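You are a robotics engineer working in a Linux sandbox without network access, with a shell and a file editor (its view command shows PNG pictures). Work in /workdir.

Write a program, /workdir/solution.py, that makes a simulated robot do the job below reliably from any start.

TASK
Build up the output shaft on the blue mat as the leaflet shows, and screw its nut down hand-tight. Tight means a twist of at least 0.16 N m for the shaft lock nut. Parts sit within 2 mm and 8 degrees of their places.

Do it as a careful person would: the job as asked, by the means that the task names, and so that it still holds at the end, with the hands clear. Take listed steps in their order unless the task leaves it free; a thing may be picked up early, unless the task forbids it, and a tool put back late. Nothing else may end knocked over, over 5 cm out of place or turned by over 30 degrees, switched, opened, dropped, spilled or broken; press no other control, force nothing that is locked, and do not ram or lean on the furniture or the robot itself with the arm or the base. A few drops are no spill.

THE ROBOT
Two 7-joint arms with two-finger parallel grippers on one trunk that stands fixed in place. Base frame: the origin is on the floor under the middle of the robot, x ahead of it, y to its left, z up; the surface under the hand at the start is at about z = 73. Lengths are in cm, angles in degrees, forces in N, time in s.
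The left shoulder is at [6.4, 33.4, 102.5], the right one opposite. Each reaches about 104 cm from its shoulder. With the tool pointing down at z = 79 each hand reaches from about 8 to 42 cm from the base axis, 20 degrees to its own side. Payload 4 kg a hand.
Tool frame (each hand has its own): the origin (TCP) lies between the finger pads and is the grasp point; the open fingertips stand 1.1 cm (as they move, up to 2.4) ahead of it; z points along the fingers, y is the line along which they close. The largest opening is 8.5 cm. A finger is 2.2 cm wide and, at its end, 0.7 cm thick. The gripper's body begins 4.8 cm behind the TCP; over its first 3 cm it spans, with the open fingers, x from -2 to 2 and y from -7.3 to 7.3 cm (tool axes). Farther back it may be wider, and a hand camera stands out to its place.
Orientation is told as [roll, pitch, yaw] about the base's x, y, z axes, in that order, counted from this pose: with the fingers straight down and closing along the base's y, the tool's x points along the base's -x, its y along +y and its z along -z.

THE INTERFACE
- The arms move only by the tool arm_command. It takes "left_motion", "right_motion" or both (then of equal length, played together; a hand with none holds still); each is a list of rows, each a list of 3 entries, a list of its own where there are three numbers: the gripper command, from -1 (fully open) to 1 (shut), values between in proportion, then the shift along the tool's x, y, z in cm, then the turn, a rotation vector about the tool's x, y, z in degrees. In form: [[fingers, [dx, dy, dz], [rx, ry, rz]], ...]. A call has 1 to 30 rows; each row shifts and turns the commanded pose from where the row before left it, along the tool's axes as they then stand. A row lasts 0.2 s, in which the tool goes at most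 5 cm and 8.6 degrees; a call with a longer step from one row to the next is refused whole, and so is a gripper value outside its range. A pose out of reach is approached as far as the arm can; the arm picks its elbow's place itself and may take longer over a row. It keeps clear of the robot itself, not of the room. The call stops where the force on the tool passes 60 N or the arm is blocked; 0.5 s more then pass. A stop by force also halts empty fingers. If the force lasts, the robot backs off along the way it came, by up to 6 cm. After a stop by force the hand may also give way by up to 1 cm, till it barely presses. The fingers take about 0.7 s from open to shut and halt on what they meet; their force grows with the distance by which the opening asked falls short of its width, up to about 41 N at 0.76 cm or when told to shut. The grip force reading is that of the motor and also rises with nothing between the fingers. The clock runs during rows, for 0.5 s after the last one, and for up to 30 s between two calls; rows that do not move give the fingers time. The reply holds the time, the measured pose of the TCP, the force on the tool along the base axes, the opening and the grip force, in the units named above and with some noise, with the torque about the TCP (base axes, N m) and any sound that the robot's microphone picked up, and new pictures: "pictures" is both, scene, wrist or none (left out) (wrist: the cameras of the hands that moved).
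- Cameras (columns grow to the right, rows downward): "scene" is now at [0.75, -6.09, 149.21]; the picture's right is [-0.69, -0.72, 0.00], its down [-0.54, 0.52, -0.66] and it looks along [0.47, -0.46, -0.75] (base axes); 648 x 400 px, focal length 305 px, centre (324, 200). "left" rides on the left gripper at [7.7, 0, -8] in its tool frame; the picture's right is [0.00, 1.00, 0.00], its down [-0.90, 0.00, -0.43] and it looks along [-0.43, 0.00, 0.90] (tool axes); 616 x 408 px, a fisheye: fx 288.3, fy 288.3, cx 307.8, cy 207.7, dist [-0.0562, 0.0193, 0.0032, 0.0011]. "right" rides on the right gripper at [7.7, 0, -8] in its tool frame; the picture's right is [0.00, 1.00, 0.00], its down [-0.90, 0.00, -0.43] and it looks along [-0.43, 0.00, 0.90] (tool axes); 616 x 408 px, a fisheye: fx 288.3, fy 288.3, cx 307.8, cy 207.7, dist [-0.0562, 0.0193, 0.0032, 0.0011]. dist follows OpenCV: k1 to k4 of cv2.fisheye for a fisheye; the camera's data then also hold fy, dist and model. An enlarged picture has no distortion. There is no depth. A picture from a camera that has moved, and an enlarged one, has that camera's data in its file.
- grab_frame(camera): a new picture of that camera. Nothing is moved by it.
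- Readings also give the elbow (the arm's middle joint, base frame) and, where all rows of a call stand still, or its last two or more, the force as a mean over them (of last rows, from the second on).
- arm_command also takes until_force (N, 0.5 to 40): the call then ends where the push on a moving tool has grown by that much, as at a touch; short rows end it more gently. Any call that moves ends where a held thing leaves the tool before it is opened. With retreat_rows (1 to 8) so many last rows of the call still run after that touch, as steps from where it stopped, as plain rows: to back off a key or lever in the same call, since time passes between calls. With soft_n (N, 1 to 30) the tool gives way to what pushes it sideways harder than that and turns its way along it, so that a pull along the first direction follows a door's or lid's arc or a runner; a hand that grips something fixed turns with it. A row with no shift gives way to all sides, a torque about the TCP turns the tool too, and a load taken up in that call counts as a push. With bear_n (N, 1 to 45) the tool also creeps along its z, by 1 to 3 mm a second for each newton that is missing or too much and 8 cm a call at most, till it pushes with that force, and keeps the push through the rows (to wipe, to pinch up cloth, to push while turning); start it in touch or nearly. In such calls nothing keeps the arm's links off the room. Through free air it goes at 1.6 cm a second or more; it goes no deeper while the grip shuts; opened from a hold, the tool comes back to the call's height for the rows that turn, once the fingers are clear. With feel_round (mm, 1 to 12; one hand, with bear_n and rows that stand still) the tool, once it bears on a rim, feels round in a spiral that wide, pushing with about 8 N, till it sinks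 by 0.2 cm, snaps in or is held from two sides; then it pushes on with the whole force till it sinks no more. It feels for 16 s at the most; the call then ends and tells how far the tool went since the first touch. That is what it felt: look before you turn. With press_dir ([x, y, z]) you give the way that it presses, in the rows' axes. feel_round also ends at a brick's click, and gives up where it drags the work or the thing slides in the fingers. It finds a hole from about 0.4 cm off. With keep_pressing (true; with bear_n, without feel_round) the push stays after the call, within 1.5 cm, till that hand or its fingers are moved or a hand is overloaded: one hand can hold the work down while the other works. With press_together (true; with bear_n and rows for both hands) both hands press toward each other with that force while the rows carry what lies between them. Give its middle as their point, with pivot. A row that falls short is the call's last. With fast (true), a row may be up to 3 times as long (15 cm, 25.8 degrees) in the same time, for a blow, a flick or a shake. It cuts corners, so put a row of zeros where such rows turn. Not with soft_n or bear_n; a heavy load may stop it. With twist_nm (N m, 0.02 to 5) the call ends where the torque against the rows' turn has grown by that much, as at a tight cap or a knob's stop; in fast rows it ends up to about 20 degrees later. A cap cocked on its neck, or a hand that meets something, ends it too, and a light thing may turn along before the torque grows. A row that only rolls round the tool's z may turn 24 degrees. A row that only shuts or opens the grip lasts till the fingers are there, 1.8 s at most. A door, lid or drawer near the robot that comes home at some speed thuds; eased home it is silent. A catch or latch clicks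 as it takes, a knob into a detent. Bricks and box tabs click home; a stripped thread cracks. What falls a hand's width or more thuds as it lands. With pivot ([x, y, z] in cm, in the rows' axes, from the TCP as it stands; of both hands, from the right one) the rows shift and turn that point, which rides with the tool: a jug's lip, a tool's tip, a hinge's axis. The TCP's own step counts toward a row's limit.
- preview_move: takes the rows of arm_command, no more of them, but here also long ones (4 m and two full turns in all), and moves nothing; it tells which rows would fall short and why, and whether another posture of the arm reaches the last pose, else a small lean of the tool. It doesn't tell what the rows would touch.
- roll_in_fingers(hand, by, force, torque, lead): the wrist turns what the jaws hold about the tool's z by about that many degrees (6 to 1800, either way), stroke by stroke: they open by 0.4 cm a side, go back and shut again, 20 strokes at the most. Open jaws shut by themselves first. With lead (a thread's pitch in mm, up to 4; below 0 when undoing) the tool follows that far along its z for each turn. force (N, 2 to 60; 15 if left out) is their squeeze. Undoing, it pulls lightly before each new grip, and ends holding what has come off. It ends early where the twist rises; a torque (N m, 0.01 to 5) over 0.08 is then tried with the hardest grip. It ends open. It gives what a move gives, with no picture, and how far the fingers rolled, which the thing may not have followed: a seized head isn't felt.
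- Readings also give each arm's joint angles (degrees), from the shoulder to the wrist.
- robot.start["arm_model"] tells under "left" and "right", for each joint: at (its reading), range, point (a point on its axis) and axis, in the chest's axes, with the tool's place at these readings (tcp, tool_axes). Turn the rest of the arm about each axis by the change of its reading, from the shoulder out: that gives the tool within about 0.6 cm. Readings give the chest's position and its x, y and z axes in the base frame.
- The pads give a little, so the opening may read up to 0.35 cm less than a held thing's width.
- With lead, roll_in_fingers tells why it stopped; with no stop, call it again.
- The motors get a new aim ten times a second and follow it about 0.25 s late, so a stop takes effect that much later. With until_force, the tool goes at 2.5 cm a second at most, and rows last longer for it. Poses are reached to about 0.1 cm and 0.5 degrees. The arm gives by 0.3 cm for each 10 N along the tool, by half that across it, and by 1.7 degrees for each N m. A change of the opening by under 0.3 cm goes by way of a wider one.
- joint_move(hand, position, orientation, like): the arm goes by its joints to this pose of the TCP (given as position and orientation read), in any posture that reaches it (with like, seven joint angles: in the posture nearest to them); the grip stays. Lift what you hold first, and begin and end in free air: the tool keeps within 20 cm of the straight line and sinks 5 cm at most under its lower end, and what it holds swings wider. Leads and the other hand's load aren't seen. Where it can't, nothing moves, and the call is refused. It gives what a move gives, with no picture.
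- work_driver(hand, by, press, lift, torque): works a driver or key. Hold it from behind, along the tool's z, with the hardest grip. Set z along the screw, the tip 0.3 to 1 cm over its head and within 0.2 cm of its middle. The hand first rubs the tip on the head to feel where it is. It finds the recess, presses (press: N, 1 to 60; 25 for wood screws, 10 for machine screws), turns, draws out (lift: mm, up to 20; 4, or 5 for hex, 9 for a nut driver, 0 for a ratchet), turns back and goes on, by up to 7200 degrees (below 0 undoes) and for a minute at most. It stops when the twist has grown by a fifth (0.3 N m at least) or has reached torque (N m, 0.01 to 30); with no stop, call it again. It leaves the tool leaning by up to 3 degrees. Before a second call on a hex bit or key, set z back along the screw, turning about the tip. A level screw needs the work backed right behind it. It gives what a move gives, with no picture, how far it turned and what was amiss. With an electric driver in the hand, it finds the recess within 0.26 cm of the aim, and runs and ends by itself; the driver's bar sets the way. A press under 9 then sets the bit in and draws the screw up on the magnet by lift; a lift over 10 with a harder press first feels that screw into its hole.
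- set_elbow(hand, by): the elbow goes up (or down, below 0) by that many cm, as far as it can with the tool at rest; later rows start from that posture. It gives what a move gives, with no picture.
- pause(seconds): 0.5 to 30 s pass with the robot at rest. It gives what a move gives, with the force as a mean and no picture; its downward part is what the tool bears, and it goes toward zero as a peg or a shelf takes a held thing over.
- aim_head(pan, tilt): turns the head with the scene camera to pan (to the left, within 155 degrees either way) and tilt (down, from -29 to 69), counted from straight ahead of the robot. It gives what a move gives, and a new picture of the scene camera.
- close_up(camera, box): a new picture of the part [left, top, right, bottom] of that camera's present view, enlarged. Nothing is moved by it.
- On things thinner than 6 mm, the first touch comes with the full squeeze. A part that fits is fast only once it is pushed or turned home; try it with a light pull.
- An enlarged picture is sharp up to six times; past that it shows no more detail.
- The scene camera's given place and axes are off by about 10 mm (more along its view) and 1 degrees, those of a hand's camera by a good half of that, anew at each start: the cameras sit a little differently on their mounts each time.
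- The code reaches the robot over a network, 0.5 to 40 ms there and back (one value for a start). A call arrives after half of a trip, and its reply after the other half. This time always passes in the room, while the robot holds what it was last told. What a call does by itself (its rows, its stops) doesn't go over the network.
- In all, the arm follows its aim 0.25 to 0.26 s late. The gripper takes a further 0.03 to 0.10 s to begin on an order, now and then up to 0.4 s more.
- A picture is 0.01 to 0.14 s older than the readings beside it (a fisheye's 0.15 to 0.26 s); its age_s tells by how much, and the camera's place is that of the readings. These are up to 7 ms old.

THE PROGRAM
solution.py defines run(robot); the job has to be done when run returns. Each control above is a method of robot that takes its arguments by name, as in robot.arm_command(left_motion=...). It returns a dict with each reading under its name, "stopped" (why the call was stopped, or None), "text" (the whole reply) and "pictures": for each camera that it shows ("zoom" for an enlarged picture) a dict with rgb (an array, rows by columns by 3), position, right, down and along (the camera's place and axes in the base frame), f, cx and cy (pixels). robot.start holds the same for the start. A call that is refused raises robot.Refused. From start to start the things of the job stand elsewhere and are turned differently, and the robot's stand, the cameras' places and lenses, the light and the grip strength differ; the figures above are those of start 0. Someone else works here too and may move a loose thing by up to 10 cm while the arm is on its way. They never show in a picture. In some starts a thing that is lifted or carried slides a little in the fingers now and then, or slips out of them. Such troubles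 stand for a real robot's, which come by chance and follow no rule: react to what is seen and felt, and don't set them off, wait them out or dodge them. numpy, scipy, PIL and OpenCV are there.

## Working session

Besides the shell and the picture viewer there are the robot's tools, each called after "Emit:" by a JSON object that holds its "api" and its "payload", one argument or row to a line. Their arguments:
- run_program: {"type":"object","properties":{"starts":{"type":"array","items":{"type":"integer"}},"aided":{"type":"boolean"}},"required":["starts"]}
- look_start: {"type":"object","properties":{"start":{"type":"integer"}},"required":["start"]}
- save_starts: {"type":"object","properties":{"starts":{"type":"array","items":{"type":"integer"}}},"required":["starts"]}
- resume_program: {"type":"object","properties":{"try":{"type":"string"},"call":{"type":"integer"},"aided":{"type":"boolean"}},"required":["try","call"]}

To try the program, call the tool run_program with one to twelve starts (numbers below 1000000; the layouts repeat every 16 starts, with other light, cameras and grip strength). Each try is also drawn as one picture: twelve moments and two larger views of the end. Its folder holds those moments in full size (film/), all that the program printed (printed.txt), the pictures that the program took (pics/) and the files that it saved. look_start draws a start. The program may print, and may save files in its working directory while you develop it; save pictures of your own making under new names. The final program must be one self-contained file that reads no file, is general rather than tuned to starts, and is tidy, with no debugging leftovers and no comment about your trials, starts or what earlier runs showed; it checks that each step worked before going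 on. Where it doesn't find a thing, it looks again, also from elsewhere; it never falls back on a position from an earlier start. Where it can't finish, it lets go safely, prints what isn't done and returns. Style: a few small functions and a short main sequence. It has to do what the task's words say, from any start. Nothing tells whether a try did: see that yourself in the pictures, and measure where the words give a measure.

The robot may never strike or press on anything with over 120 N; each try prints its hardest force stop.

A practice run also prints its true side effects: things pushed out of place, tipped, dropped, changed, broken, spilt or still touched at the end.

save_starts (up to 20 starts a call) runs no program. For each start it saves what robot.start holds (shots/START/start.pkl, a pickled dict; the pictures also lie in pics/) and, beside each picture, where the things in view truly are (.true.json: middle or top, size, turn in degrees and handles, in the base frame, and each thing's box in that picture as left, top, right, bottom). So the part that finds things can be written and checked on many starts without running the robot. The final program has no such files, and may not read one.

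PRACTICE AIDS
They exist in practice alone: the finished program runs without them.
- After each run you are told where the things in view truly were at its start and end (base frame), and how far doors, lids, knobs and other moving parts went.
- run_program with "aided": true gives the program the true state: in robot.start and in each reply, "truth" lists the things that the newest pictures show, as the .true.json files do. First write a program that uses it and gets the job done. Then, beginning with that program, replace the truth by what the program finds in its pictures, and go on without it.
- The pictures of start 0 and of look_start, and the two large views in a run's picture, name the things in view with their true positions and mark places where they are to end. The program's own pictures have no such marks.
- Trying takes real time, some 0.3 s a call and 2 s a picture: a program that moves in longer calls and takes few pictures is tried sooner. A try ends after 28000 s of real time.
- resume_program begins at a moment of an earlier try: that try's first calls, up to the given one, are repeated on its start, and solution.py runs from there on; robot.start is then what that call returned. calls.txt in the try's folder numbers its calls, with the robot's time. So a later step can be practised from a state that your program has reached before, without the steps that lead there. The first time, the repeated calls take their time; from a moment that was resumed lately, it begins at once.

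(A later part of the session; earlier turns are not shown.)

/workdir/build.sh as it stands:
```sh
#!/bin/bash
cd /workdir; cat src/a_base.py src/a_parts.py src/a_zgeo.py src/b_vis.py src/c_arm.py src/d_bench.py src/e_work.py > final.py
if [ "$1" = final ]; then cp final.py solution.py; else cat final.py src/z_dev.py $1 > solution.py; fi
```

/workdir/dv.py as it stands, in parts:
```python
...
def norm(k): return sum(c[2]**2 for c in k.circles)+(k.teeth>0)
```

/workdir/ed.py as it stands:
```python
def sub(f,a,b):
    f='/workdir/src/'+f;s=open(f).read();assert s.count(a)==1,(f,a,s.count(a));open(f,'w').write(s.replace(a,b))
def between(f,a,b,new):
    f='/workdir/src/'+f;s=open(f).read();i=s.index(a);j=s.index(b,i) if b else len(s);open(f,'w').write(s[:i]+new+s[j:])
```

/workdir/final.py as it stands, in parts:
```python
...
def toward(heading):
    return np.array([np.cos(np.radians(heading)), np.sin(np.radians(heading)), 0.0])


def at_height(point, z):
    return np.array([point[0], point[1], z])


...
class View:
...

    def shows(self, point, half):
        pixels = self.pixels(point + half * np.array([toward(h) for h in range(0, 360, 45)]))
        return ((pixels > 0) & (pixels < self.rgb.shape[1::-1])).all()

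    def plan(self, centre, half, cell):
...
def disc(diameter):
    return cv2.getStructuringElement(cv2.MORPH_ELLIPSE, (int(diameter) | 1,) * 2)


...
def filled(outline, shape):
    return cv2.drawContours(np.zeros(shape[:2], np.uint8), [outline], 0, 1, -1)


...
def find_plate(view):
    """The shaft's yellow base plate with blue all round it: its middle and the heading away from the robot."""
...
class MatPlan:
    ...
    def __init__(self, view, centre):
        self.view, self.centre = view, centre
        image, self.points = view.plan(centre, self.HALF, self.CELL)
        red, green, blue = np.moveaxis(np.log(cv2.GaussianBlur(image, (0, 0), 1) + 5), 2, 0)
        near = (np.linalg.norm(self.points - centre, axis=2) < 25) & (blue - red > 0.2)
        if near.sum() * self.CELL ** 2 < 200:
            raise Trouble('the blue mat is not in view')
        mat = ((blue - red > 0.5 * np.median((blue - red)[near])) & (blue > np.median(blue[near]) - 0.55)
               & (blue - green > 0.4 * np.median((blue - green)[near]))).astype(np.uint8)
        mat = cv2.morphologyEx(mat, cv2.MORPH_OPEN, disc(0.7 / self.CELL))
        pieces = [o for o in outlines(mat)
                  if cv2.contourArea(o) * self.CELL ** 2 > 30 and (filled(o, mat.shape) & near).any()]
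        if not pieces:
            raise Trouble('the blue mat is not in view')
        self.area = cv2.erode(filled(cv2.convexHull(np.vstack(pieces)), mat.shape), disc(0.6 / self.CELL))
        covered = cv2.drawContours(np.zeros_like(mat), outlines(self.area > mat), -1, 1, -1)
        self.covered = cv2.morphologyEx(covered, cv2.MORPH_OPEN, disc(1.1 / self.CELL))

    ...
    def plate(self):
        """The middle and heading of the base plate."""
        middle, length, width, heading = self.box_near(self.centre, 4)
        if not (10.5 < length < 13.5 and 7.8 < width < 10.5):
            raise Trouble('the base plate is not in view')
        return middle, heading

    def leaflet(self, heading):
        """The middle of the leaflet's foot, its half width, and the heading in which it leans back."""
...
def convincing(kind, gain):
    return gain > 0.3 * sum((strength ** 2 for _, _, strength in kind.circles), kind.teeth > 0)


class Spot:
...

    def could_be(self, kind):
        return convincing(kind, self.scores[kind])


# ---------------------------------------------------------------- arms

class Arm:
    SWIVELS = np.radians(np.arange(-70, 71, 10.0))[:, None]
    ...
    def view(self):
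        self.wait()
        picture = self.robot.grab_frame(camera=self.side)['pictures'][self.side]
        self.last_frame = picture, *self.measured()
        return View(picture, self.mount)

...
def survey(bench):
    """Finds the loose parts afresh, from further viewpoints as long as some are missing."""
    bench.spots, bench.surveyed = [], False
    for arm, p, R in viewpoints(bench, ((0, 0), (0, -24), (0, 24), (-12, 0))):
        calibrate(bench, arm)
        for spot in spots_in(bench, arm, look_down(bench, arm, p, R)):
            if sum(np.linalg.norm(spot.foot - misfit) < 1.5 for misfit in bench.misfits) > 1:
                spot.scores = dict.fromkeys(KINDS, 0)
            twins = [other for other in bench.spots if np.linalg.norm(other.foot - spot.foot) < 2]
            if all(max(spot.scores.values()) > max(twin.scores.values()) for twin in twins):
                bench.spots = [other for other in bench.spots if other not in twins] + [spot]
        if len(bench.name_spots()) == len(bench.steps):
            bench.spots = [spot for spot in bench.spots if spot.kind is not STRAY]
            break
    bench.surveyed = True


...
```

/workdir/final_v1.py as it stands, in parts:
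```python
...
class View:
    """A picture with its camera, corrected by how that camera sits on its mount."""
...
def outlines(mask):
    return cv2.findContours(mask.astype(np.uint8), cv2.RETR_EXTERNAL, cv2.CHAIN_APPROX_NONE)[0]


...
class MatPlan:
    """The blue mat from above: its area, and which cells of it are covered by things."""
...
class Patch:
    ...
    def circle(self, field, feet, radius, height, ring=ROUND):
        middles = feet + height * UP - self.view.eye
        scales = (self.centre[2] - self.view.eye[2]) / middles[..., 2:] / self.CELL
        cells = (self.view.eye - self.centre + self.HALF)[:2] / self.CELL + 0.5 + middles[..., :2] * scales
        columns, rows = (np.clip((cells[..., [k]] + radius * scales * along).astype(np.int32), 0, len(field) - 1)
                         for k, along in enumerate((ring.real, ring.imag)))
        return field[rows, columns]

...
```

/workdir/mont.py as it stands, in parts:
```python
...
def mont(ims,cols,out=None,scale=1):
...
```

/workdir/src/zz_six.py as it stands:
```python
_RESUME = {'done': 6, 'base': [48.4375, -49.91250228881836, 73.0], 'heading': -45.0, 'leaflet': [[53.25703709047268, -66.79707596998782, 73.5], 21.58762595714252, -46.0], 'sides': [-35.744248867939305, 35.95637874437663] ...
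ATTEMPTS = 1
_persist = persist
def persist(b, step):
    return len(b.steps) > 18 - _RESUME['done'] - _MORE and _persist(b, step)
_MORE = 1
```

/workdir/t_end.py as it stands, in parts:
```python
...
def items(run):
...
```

```bash
cd /workdir && grep -v '^\s*$' runs/042_start50012/printed.txt | grep -v '   #' | cut -c1-200 | head -70
```

```text
STATE 0 {'done': 6, 'base': [48.4375, -49.91250228881836, 73.0], 'heading': -45.0, 'leaflet': [[53.25703709047268, -66.79707596998782, 73.5], 21.58762595714252, -46.0], 'sides': [-35.744248867939305, 
  END (array([ 46.93, -50.78,  95.6 ]), array([ 46.96, -50.85,  95.32]), np.float64(1.9659757643534541))
  FIT (array([-0.08,  0.1 , -0.05, -0.05, -0.03,  0.  ]), array([ 47.07, -50.69,  95.6 ]), array([0.]))
  END (array([ 47.21, -50.79,  95.6 ]), array([ 47.09, -50.81,  95.25]), np.float64(2.292742038002274))
  FIT (array([-0.07,  0.01, -0.23, -0.03,  0.01,  0.1 ]), array([ 47.09, -50.79,  95.47]), array([0., 0.]))
  END (array([ 47.16, -50.79,  95.47]), array([ 47.19, -50.74,  95.66]), np.float64(1.8752498129240085))
  FIT (array([-0.06, -0.  , -0.24, -0.19, -0.29,  0.2 ]), array([ 47.24, -50.79,  95.46]), array([0.  , 0.  , 0.01]))
  END (array([ 48.12, -50.17,  95.46]), array([ 48.12, -50.17,  95.46]), np.float64(1.5234144244649501))
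  FIT (array([-0.36,  0.37, -0.46, -0.21, -0.3 ,  0.21]), array([ 47.7 , -50.52,  95.47]), array([0., 0., 0., 0.]))
  END (array([ 47.69, -50.52,  95.47]), array([ 47.6 , -50.55,  95.75]), np.float64(2.0339189171457353))
  FIT (array([-0.36,  0.38, -0.47, -0.2 , -0.31,  0.2 ]), array([ 47.7 , -50.52,  95.45]), array([0.  , 0.01, 0.  , 0.  , 0.  ]))
  END (array([ 47.75, -50.54,  95.45]), array([ 47.76, -50.51,  95.36]), np.float64(2.0872963351363993))
  FIT (array([-0.42,  0.37, -0.47, -0.21, -0.17,  0.15]), array([ 47.71, -50.52,  95.47]), array([0.01, 0.01, 0.02, 0.  , 0.01, 0.02]))
  FELT 95.59353437334333
  FIT (array([-0.42,  0.3 , -0.58, -0.22, -0.17,  0.15]), array([ 47.71, -50.52,  95.59]), array([0.01, 0.01, 0.02, 0.  , 0.01, 0.02]))
SURVEY 11 of 12 
     white-marked gear [ 65.67 -25.18  72.99] 3.15 
     blue-marked gear [ 32.13 -50.19  72.99] 5.32 
     black distance ring [ 71.78 -46.57  72.99] 2.60 
     lock nut [ 58.78 -49.47  72.99] 1.84 
     fallen part [ 80.86 -56.67  72.99] -1.61 
     fallen part [ 84.16 -54.42  72.99] -1.69 
     green-marked gear [ 29.17 -65.16  72.99] 4.09 
     bronze thrust ring [ 23.29 -75.28  72.99] 3.22 
     bright distance collar [ 37.7  -73.09  72.99] 3.05 
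     brass synchro ring [ 79.81 -41.52  72.99] 2.58 
     yellow-marked gear [ 47.3  -30.41  72.99] 4.58 
     bearing cone [ 49.91 -61.33  72.99] 3.12 
     fallen part [ 34.21 -59.82  72.99] -0.65 
     shift sleeve [ 36.15 -60.62  72.99] 3.37 
     fallen part [ 73.21 -48.72  72.99] -1.51 
     fallen part [ 77.26 -46.17  72.99] -1.79 
     fallen part [ 69.91 -50.52  72.99] -1.55 
     fallen part [ 59.11 -59.07  72.99] -1.65 
     fallen part [ 61.66 -56.67  72.99] -1.71 
     fallen part [ 53.71 -64.47  72.99] -1.69 
     fallen part [ 64.06 -54.42  72.99] -1.70 
     fallen part [ 55.96 -62.37  72.99] -1.66 
     fallen part [ 51.31 -67.02  72.99] -1.07 
     fallen part [ 66.46 -52.32  72.99] -0.93
the shift sleeve cannot be reached
Not done: shift sleeve, needle cage, brass synchro ring, blue-marked gear, black distance ring, green-marked gear, bright distance collar, yellow-marked gear, white-marked gear, bearing cone, bronze t
```

```bash
cd /workdir && ls runs/042_start50012/pics | head -80; grep -n grab_frame runs/042_start50012/calls.txt; grep -n grab_frame runs/040_start50012/calls.txt | head -20; ls runs/040_start50012/pics | grep -v zoom | head -40; cat mont.py
```

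```text
507_right.json
507_right.png
508_zoom.json
508_zoom.png
511_zoom.json
511_zoom.png
514_zoom.json
514_zoom.png
519_zoom.json
519_zoom.png
522_zoom.json
522_zoom.png
525_zoom.json
525_zoom.png
535_right.json
535_right.png
536_zoom.json
536_zoom.png
537_zoom.json
537_zoom.png
538_zoom.json
538_zoom.png
539_zoom.json
539_zoom.png
540_zoom.json
540_zoom.png
541_zoom.json
541_zoom.png
542_zoom.json
542_zoom.png
543_zoom.json
543_zoom.png
544_zoom.json
544_zoom.png
545_zoom.json
545_zoom.png
546_zoom.json
546_zoom.png
547_zoom.json
547_zoom.png
548_zoom.json
548_zoom.png
551_right.json
551_right.png
552_zoom.json
552_zoom.png
553_zoom.json
553_zoom.png
554_zoom.json
554_zoom.png
555_zoom.json
555_zoom.png
556_zoom.json
556_zoom.png
557_zoom.json
557_zoom.png
558_zoom.json
558_zoom.png
559_zoom.json
559_zoom.png
563_right.json
563_right.png
564_zoom.json
564_zoom.png
565_zoom.json
565_zoom.png
566_zoom.json
566_zoom.png
567_zoom.json
567_zoom.png
568_zoom.json
568_zoom.png
569_zoom.json
569_zoom.png
570_zoom.json
570_zoom.png
571_zoom.json
571_zoom.png
574_right.json
574_right.png
4:4 15.2 s grab_frame
35:35 62.8 s grab_frame
115:115 179.2 s grab_frame
150:150 224.7 s grab_frame
171:171 243.8 s grab_frame
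185:185 259.2 s grab_frame
200:200 276.3 s grab_frame
322:322 503.1 s grab_frame
342:342 520.2 s grab_frame
355:355 535.2 s grab_frame
369:369 553.1 s grab_frame
459:459 705.4 s grab_frame
486:486 745.5 s grab_frame
502:502 760.2 s grab_frame
513:513 773.3 s grab_frame
524:524 787.7 s grab_frame
4:4 15.2 s grab_frame
35:35 62.8 s grab_frame
115:115 179.2 s grab_frame
150:150 224.7 s grab_frame
171:171 243.8 s grab_frame
185:185 259.2 s grab_frame
200:200 276.3 s grab_frame
322:322 503.1 s grab_frame
342:342 520.2 s grab_frame
355:355 535.2 s grab_frame
369:369 553.1 s grab_frame
453:453 697.8 s grab_frame
469:469 715.0 s grab_frame
480:480 729.2 s grab_frame
492:492 745.6 s grab_frame
509:509 767.7 s grab_frame
525:525 784.0 s grab_frame
536:536 799.6 s grab_frame
548:548 815.5 s grab_frame
567:567 835.4 s grab_frame
000_left.json
000_left.png
000_right.json
000_right.png
000_scene.json
000_scene.png
006_right.json
006_right.png
043_right.json
043_right.png
138_right.json
138_right.png
177_right.json
177_right.png
199_right.json
199_right.png
214_right.json
214_right.png
231_right.json
231_right.png
363_right.json
363_right.png
384_right.json
384_right.png
397_right.json
397_right.png
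412_right.json
412_right.png
500_right.json
500_right.png
516_right.json
516_right.png
528_right.json
528_right.png
540_right.json
540_right.png
558_right.json
558_right.png
574_right.json
574_right.png
import sys,cv2,numpy as np
def mont(ims,cols,out=None,scale=1):
    ims=[cv2.imread(i) if isinstance(i,str) else i for i in ims]
    if scale!=1: ims=[cv2.resize(i,None,fx=scale,fy=scale,interpolation=cv2.INTER_AREA if scale<1 else cv2.INTER_CUBIC) for i in ims]
    h=max(i.shape[0] for i in ims);w=max(i.shape[1] for i in ims)
    rows=(len(ims)+cols-1)//cols
    M=np.zeros((rows*h,cols*w,3),np.uint8)
    for k,i in enumerate(ims):
        if i.ndim==2: i=np.dstack([i]*3)
        M[k//cols*h:k//cols*h+i.shape[0],k%cols*w:k%cols*w+i.shape[1]]=i
    if out: cv2.imwrite(out,M)
    return M
if __name__=='__main__':
    mont(sys.argv[4:],int(sys.argv[2]),sys.argv[1],float(sys.argv[3]))
```

```bash
cd /workdir && P=runs/042_start50012/pics; python3 mont.py m.png 2 1 $P/535_right.png $P/551_right.png $P/563_right.png $P/574_right.png
```

```text
(no output)
```

View /workdir/m.png

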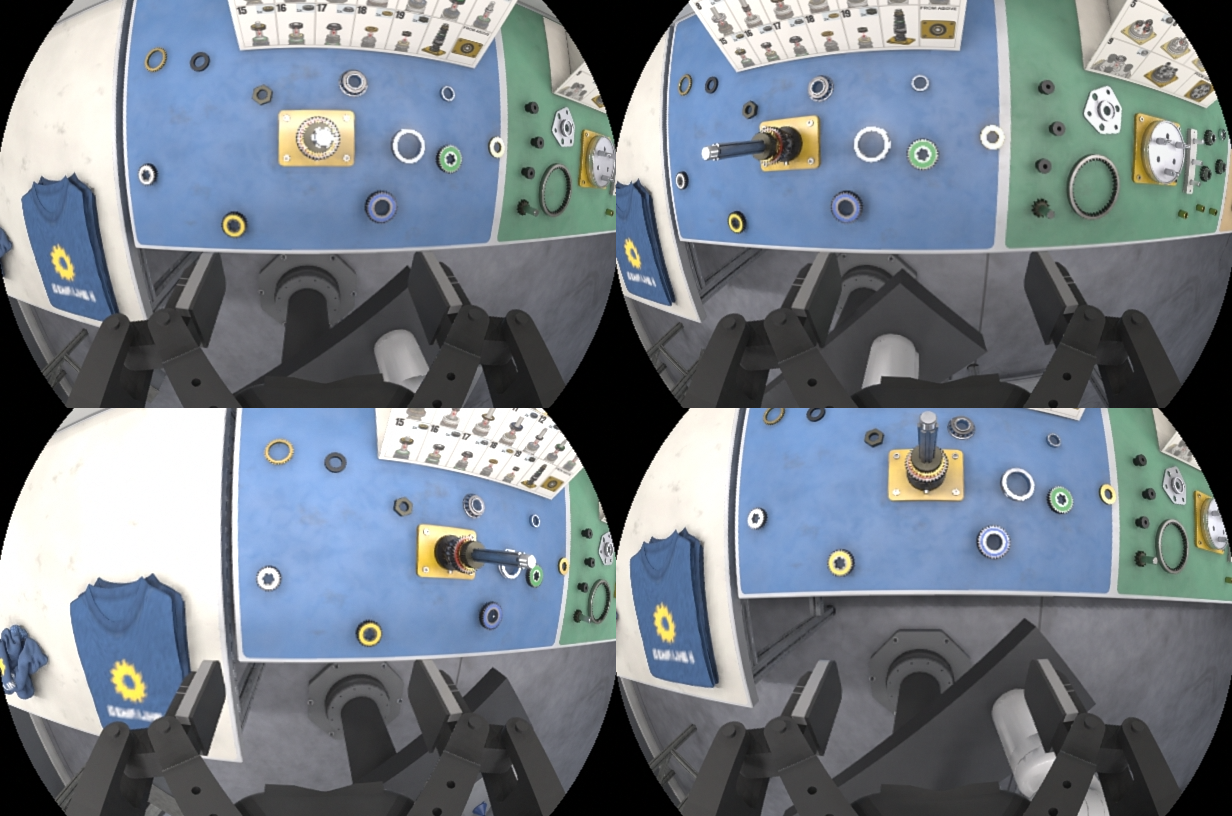

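```bash
cd /workdir && cat > t_edge.py <<'EOF'
import json, numpy as np, cv2, importlib.util
from PIL import Image
from mont import mont
spec = importlib.util.spec_from_file_location('s', 'final_v1.py'); s = importlib.util.module_from_spec(spec); spec.loader.exec_module(s)
def load(p):
    d = json.load(open(p + '.json')); d = {k: (np.array(v) if isinstance(v, list) else v) for k, v in d.items()}
    d['rgb'] = np.array(Image.open(p + '.png').convert('RGB')); return d
ghosts = [[80.86,-56.67],[84.16,-54.42],[34.21,-59.82],[73.21,-48.72],[77.26,-46.17],[69.91,-50.52],[59.11,-59.07],[61.66,-56.67],[53.71,-64.47],[64.06,-54.42],[55.96,-62.37],[51.31,-67.02],[66.46,-52.32]]
base = np.array([47.71,-50.52,73.49]); ims = []
for n in (563, 574):
    v = s.View(load(f'runs/042_start50012/pics/{n}_right'), np.array([-0.42,0.3,-0.58,-0.22,-0.17,0.15]))
    plan = s.MatPlan(v, base); im = v.plan(base, 60, 0.15)[0].astype(np.uint8)[..., ::-1].copy()
    cv2.drawContours(im, s.outlines(plan.covered), -1, (0,255,0), 1)
    for g in ghosts: cv2.circle(im, tuple(np.rint((np.array(g) - base[:2] + 60) / 0.15).astype(int)), 3, (0,0,255), -1)
    ims.append(im[::-1][100:700, 100:700])
mont(ims, 2, 'm.png')
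EOF
python3 t_edge.py
```

```text
(no output)
```

View /workdir/m.png

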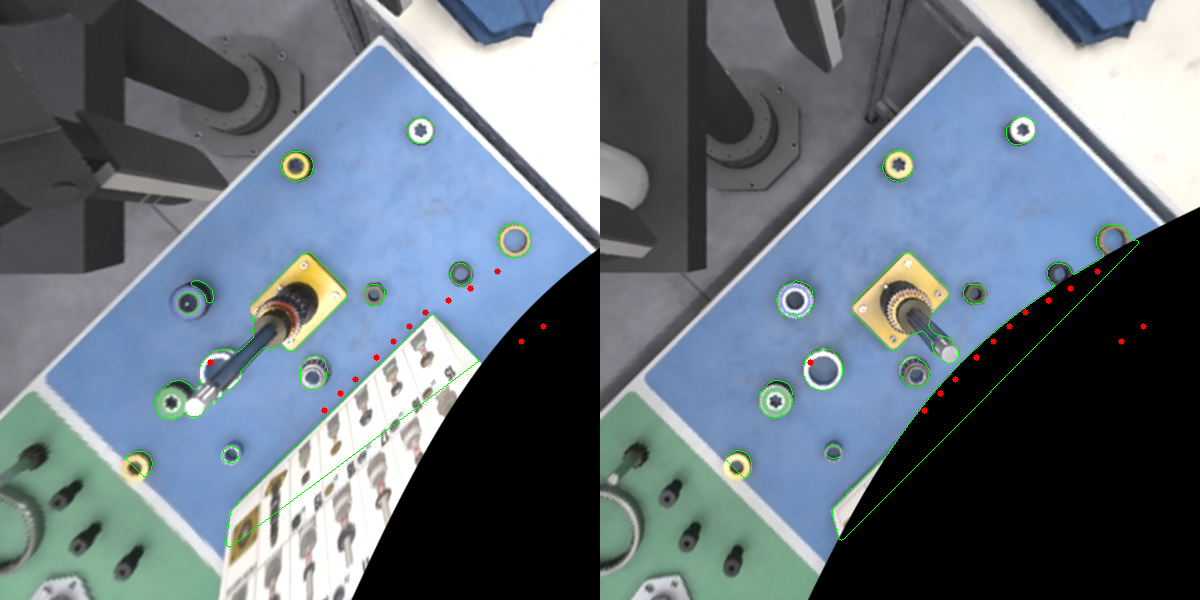

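```bash
cd /workdir && cp -r src src_v1 && python3 - <<'EOF'
from ed import sub
sub('src/b_vis.py', """    def shows(self, point, half):
        pixels = self.pixels(point + half * np.array([toward(h) for h in range(0, 360, 45)]))
        return ((pixels > 0) & (pixels < self.rgb.shape[1::-1])).all()
""", """    def frames(self, points):
        pixels = self.pixels(points)
        return ((pixels > 0) & (pixels < self.rgb.shape[1::-1])).all(-1)

    def shows(self, point, half):
        return self.frames(point + half * np.array([toward(h) for h in range(0, 360, 45)])).all()
""")
sub('src/b_vis.py', """        self.area = cv2.erode(filled(cv2.convexHull(np.vstack(pieces)), mat.shape), disc(0.6 / self.CELL))
""", """        hull = filled(cv2.convexHull(np.vstack(pieces)), mat.shape)
        self.area = cv2.erode(hull & view.frames(self.points), disc(0.6 / self.CELL))
""")
sub('src/b_vis.py', """    def could_be(self, kind):
        return convincing(kind, self.scores[kind])
""", """    def could_be(self, kind):
        return convincing(kind, self.scores[kind])

    def coincides(self, other):
        \"\"\"Whether both are the same thing, of which one view may have shown only a piece.\"\"\"
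        return np.linalg.norm(self.foot - other.foot) < max(2, self.kind.width / 2, other.kind.width / 2)
""")
sub('src/d_bench.py', "twins = [other for other in bench.spots if np.linalg.norm(other.foot - spot.foot) < 2]", "twins = [other for other in bench.spots if spot.coincides(other)]")
EOF
./build.sh final; cp final.py final_v2.py
cat > t_cmp.py <<'EOF'
import json, glob, numpy as np, importlib.util
from PIL import Image
def mod(f):
    spec = importlib.util.spec_from_file_location(f[:-3], f); s = importlib.util.module_from_spec(spec); spec.loader.exec_module(s); return s
A, B = mod('final_v1.py'), mod('final_v2.py')
def load(p):
    d = json.load(open(p + '.json')); d = {k: (np.array(v) if isinstance(v, list) else v) for k, v in d.items()}
    d['rgb'] = np.array(Image.open(p + '.png').convert('RGB')); return d
for r in sorted(glob.glob('runs/03[679]_*') + glob.glob('runs/040_*')):
    w = [p for p in sorted(glob.glob(r + '/pics/*.png')) if 'zoom' not in p and 'scene' not in p and '/000_' not in p]
    f = A.find_plate(A.View(load(r + '/pics/000_scene')))
    if not w or f is None: print(r, 'skip'); continue
    out = []
    for s in (A, B):
        plan = s.MatPlan(s.View(load(w[0][:-4])), s.at_height(f[0], 73.5))
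        m, h = plan.plate(); l = plan.leaflet(h); mat = plan.points[plan.area > 0] - m; ac = mat @ s.toward(h + 90)
        out.append(np.r_[m[:2], h, l[0][:2], l[1], l[2], ac.min(), ac.max(), (mat @ s.toward(h)).min()])
    print(r[5:], 'largest change %.2f' % abs(out[0] - out[1]).max(), 'at', abs(out[0] - out[1]).argmax())
EOF
python3 t_cmp.py
```

```text
036_start10 largest change 0.00 at 0
036_start17 largest change 0.00 at 0
036_start18 largest change 0.00 at 0
036_start19 largest change 0.00 at 0
037_start20 largest change 0.00 at 0
037_start22 largest change 0.00 at 0
037_start23 largest change 0.00 at 0
037_start24 largest change 0.00 at 0
037_start25 largest change 0.00 at 0
037_start26 largest change 0.00 at 0
037_start27 largest change 0.00 at 0
037_start28 largest change 0.00 at 0
039_start10008 largest change 0.00 at 0
039_start11018 largest change 0.00 at 0
039_start12011 largest change 0.00 at 0
039_start13005 largest change 0.00 at 0
039_start14014 largest change 0.00 at 0
039_start15007 largest change 0.00 at 0
039_start4096 largest change 0.00 at 0
039_start5009 largest change 0.00 at 0
039_start6018 largest change 0.00 at 0
039_start7011 largest change 0.00 at 0
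039_start8005 largest change 0.00 at 0
039_start9015 largest change 0.00 at 0
040_start20004 largest change 0.00 at 0
040_start30006 largest change 0.00 at 0
040_start40009 largest change 0.00 at 0
040_start50012 largest change 0.00 at 0Traceback (most recent call last):
  File "<stdin>", line 2, in <module>
  File "/workdir/ed.py", line 2, in sub
    f='/workdir/src/'+f;s=open(f).read();assert s.count(a)==1,(f,a,s.count(a));open(f,'w').write(s.replace(a,b))
                          ~~~~^^^
FileNotFoundError: [Errno 2] No such file or directory: '/workdir/src/src/b_vis.py'
```

```bash
cd /workdir && python3 - <<'EOF' && ./build.sh final && cp final.py final_v2.py && diff final_v1.py final_v2.py; python3 t_cmp.py | awk '{print $1, $4}' | tr '\n' ';'
from ed import sub
sub('b_vis.py', """    def shows(self, point, half):
        pixels = self.pixels(point + half * np.array([toward(h) for h in range(0, 360, 45)]))
        return ((pixels > 0) & (pixels < self.rgb.shape[1::-1])).all()
""", """    def frames(self, points):
        pixels = self.pixels(points)
        return ((pixels > 0) & (pixels < self.rgb.shape[1::-1])).all(-1)

    def shows(self, point, half):
        return self.frames(point + half * np.array([toward(h) for h in range(0, 360, 45)])).all()
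""")
sub('b_vis.py', """        self.area = cv2.erode(filled(cv2.convexHull(np.vstack(pieces)), mat.shape), disc(0.6 / self.CELL))
""", """        hull = filled(cv2.convexHull(np.vstack(pieces)), mat.shape)
        self.area = cv2.erode(hull & view.frames(self.points), disc(0.6 / self.CELL))
""")
sub('b_vis.py', """    def could_be(self, kind):
        return convincing(kind, self.scores[kind])
""", """    def could_be(self, kind):
        return convincing(kind, self.scores[kind])

    def coincides(self, other):
        \"\"\"Whether both are the same thing, of which one view may have shown only a piece.\"\"\"
        return np.linalg.norm(self.foot - other.foot) < max(2, self.kind.width / 2, other.kind.width / 2)
""")
sub('d_bench.py', "twins = [other for other in bench.spots if np.linalg.norm(other.foot - spot.foot) < 2]", "twins = [other for other in bench.spots if spot.coincides(other)]")
EOF
./build.sh src/zz_six.py
```

```text
141a142,145
>     def frames(self, points):
>         pixels = self.pixels(points)
>         return ((pixels > 0) & (pixels < self.rgb.shape[1::-1])).all(-1)
> 
143,144c147
<         pixels = self.pixels(point + half * np.array([toward(h) for h in range(0, 360, 45)]))
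<         return ((pixels > 0) & (pixels < self.rgb.shape[1::-1])).all()
---
>         return self.frames(point + half * np.array([toward(h) for h in range(0, 360, 45)])).all()
219c222,223
<         self.area = cv2.erode(filled(cv2.convexHull(np.vstack(pieces)), mat.shape), disc(0.6 / self.CELL))
---
>         hull = filled(cv2.convexHull(np.vstack(pieces)), mat.shape)
>         self.area = cv2.erode(hull & view.frames(self.points), disc(0.6 / self.CELL))
374a379,382
>     def coincides(self, other):
>         """Whether both are the same thing, of which one view may have shown only a piece."""
>         return np.linalg.norm(self.foot - other.foot) < max(2, self.kind.width / 2, other.kind.width / 2)
> 
668c676
<             twins = [other for other in bench.spots if np.linalg.norm(other.foot - spot.foot) < 2]
---
>             twins = [other for other in bench.spots if spot.coincides(other)]
036_start10 0.00;036_start17 0.00;036_start18 0.00;036_start19 0.00;037_start20 0.00;037_start22 0.00;037_start23 0.00;037_start24 0.00;037_start25 0.00;037_start26 0.00;037_start27 0.00;037_start28 0.00;039_start10008 0.00;039_start11018 0.00;039_start12011 0.00;039_start13005 0.00;039_start14014 0.00;039_start15007 0.00;039_start4096 0.00;039_start5009 0.00;039_start6018 0.00;039_start7011 0.00;039_start8005 0.00;039_start9015 0.00;040_start20004 0.00;040_start30006 0.00;040_start40009 0.00;040_start50012 0.00;
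```

Emit:
{"api": "resume_program", "payload": {
  "try": "040_start50012",
  "call": 452
}}

```text
start 50012: the program ran to its end; ended at 835 s after 102 calls; force stops 0; side effects: os cage b on the floor; picture: runs/043_start50012/film.png
truly, at the start (base frame, cm): shaft bearing cone middle [63.7, -35.9, 73.8], turned -179.0 degrees; bronze thrust ring middle [23.5, -75.3, 73.4], turned -158.0 degrees; needle cage middle [62.6, -19.5, 74.1], turned 36.0 degrees; red-marked gear middle [54.2, -40.5, 74.1], turned 150.0 degrees; brass synchro ring middle [22.2, -57.7, 73.4], turned -23.0 degrees; dark synchro hub middle [56.8, -26.8, 73.8], turned -161.0 degrees; grooved shift sleeve middle [36.4, -60.7, 73.8], turned 125.0 degrees; needle cage middle [44.5, -67.5, 74.1], turned -167.0 degrees; brass synchro ring middle [80.0, -41.6, 73.4], turned -155.0 degrees; blue-marked gear middle [32.3, -50.2, 74.1], turned -15.0 degrees; wide black distance ring middle [72.0, -46.6, 73.4], turned 53.0 degrees; green-marked gear middle [29.4, -65.2, 73.7], turned -29.0 degrees; bright distance collar middle [37.9, -73.1, 73.5], turned 164.0 degrees; yellow-marked gear middle [47.5, -30.4, 73.7], turned -38.0 degrees; white-marked gear middle [65.9, -25.2, 73.7], turned 38.0 degrees; shaft bearing cone middle [50.1, -61.4, 73.8], turned 78.0 degrees
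truly, at the end (base frame, cm): shaft bearing cone middle [47.7, -50.6, 77.8], turned 145.0 degrees; bronze thrust ring middle [23.5, -75.3, 73.4], turned -158.0 degrees; red-marked gear middle [47.7, -50.5, 80.6], turned 18.0 degrees; brass synchro ring middle [47.7, -50.5, 81.3], turned -4.0 degrees; dark synchro hub middle [47.7, -50.6, 82.5], turned 165.0 degrees; grooved shift sleeve middle [47.7, -50.6, 82.5], turned 126.0 degrees; brass synchro ring middle [80.0, -41.6, 73.4], turned -155.0 degrees; blue-marked gear middle [32.3, -50.2, 74.1], turned -15.0 degrees; wide black distance ring middle [72.0, -46.6, 73.4], turned 53.0 degrees; green-marked gear middle [29.4, -65.2, 73.7], turned -29.0 degrees; bright distance collar middle [37.9, -73.1, 73.5], turned 164.0 degrees; yellow-marked gear middle [47.5, -30.4, 73.7], turned -38.0 degrees; white-marked gear middle [65.9, -25.2, 73.7], turned 38.0 degrees; shaft bearing cone middle [50.1, -61.4, 73.8], turned 78.0 degrees; bronze thrust ring middle [47.8, -50.5, 79.1], turned -56.0 degrees; shaft lock nut middle [59.0, -49.5, 73.6], turned -55.0 degrees
99 828.7 jointr  p [47.12, -51.38, 86.42] F [0.1, -0.5, -1.4] T [0.01, 0.01, -0.04] gap 5.73 q [-79, 52, -35, 105, -36, 49, 131]  
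   #100 832.6 arm_cr {'until_force': 8} p [47.06, -51.41, 83.79] F [-0.1, 0.2, 0.2] T [0.03, -0.01, -0.02] gap 5.73 q [-79, 56, -35, 105, -35, 47, 133] stopped in row 16 (right hand): the force on the tool changed by as much as was asked; the commanded pose now  
  LOWERED [-0.03 -0.07  8.65]
   #101 833.7 arm_cr  p [47.06, -51.41, 83.79] F [0.1, 0.0, 0.0] T [0.0, 0.03, 0.0] gap 7.26 q [-79, 56, -35, 105, -35, 46, 133]  
   #102 835.4 arm_cr  p [47.07, -51.25, 106.18] F [0.0, 0.8, 1.0] T [-0.02, -0.01, -0.02] gap 7.26 q [-83, 31, -40, 95, -37, 72, 112]  
Not done: needle cage, brass synchro ring, blue-marked gear, black distance ring, green-marked gear, bright distance collar, yellow-marked gear, white-marked gear, bearing cone, bronze thrust ring, lock nut
```

```bash
cd /workdir && grep -A16 SURVEY runs/043_start50012/printed.txt | cut -c1-120 | head -16; ./build.sh final && md5sum solution.py final_v2.py && python3 -m pyflakes solution.py 2>/dev/null; awk 'length > 120' solution.py | wc -l
```

```text
SURVEY 11 of 12 
     yellow-marked gear [ 47.29 -30.37  72.99] 4.53 
     white-marked gear [ 65.65 -25.16  72.99] 3.11 
     blue-marked gear [ 32.15 -50.19  72.99] 5.36 
     lock nut [ 58.81 -49.46  72.99] 1.88 
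     green-marked gear [ 29.2  -65.14  72.99] 4.10 
     bronze thrust ring [ 23.33 -75.25  72.99] 3.19 
     bright distance collar [ 37.73 -73.08  72.99] 3.18 
     brass synchro ring [ 79.82 -41.51  72.99] 2.57 
     black distance ring [ 71.86 -46.61  72.99] 2.54 
     shift sleeve [ 36.21 -60.62  72.99] 3.30 
     bearing cone [ 49.91 -61.31  72.99] 3.07
PICK shift sleeve [ 36.21 -60.62  72.99] right 50 [-95.  35. -34.  87. -31.  89. 120.] clear 1.5
   #81 804.7 jointr  p [35.59, -61.32, 105.98] F [-0.4, 0.4, -0.4] T [-0.01, 0.0, 0.01] gap 8.48 q [-95, 36, -33, 86, -3
   #82 806.5 arm_cr  p [35.4, -61.47, 78.99] F [0.1, -0.7, -0.3] T [-0.02, 0.01, 0.0] gap 6.98 q [-92, 62, -28, 95, -24,
   #83 807.3 jointr  p [35.56, -61.34, 79.13] F [-0.4, 0.3, -0.1] T [-0.02, -0.01, -0.01] gap 6.98 q [-92, 62, -28, 95, 
f2a1eb145155fcfc5b1632636e1aa68a  solution.py
f2a1eb145155fcfc5b1632636e1aa68a  final_v2.py
0
```

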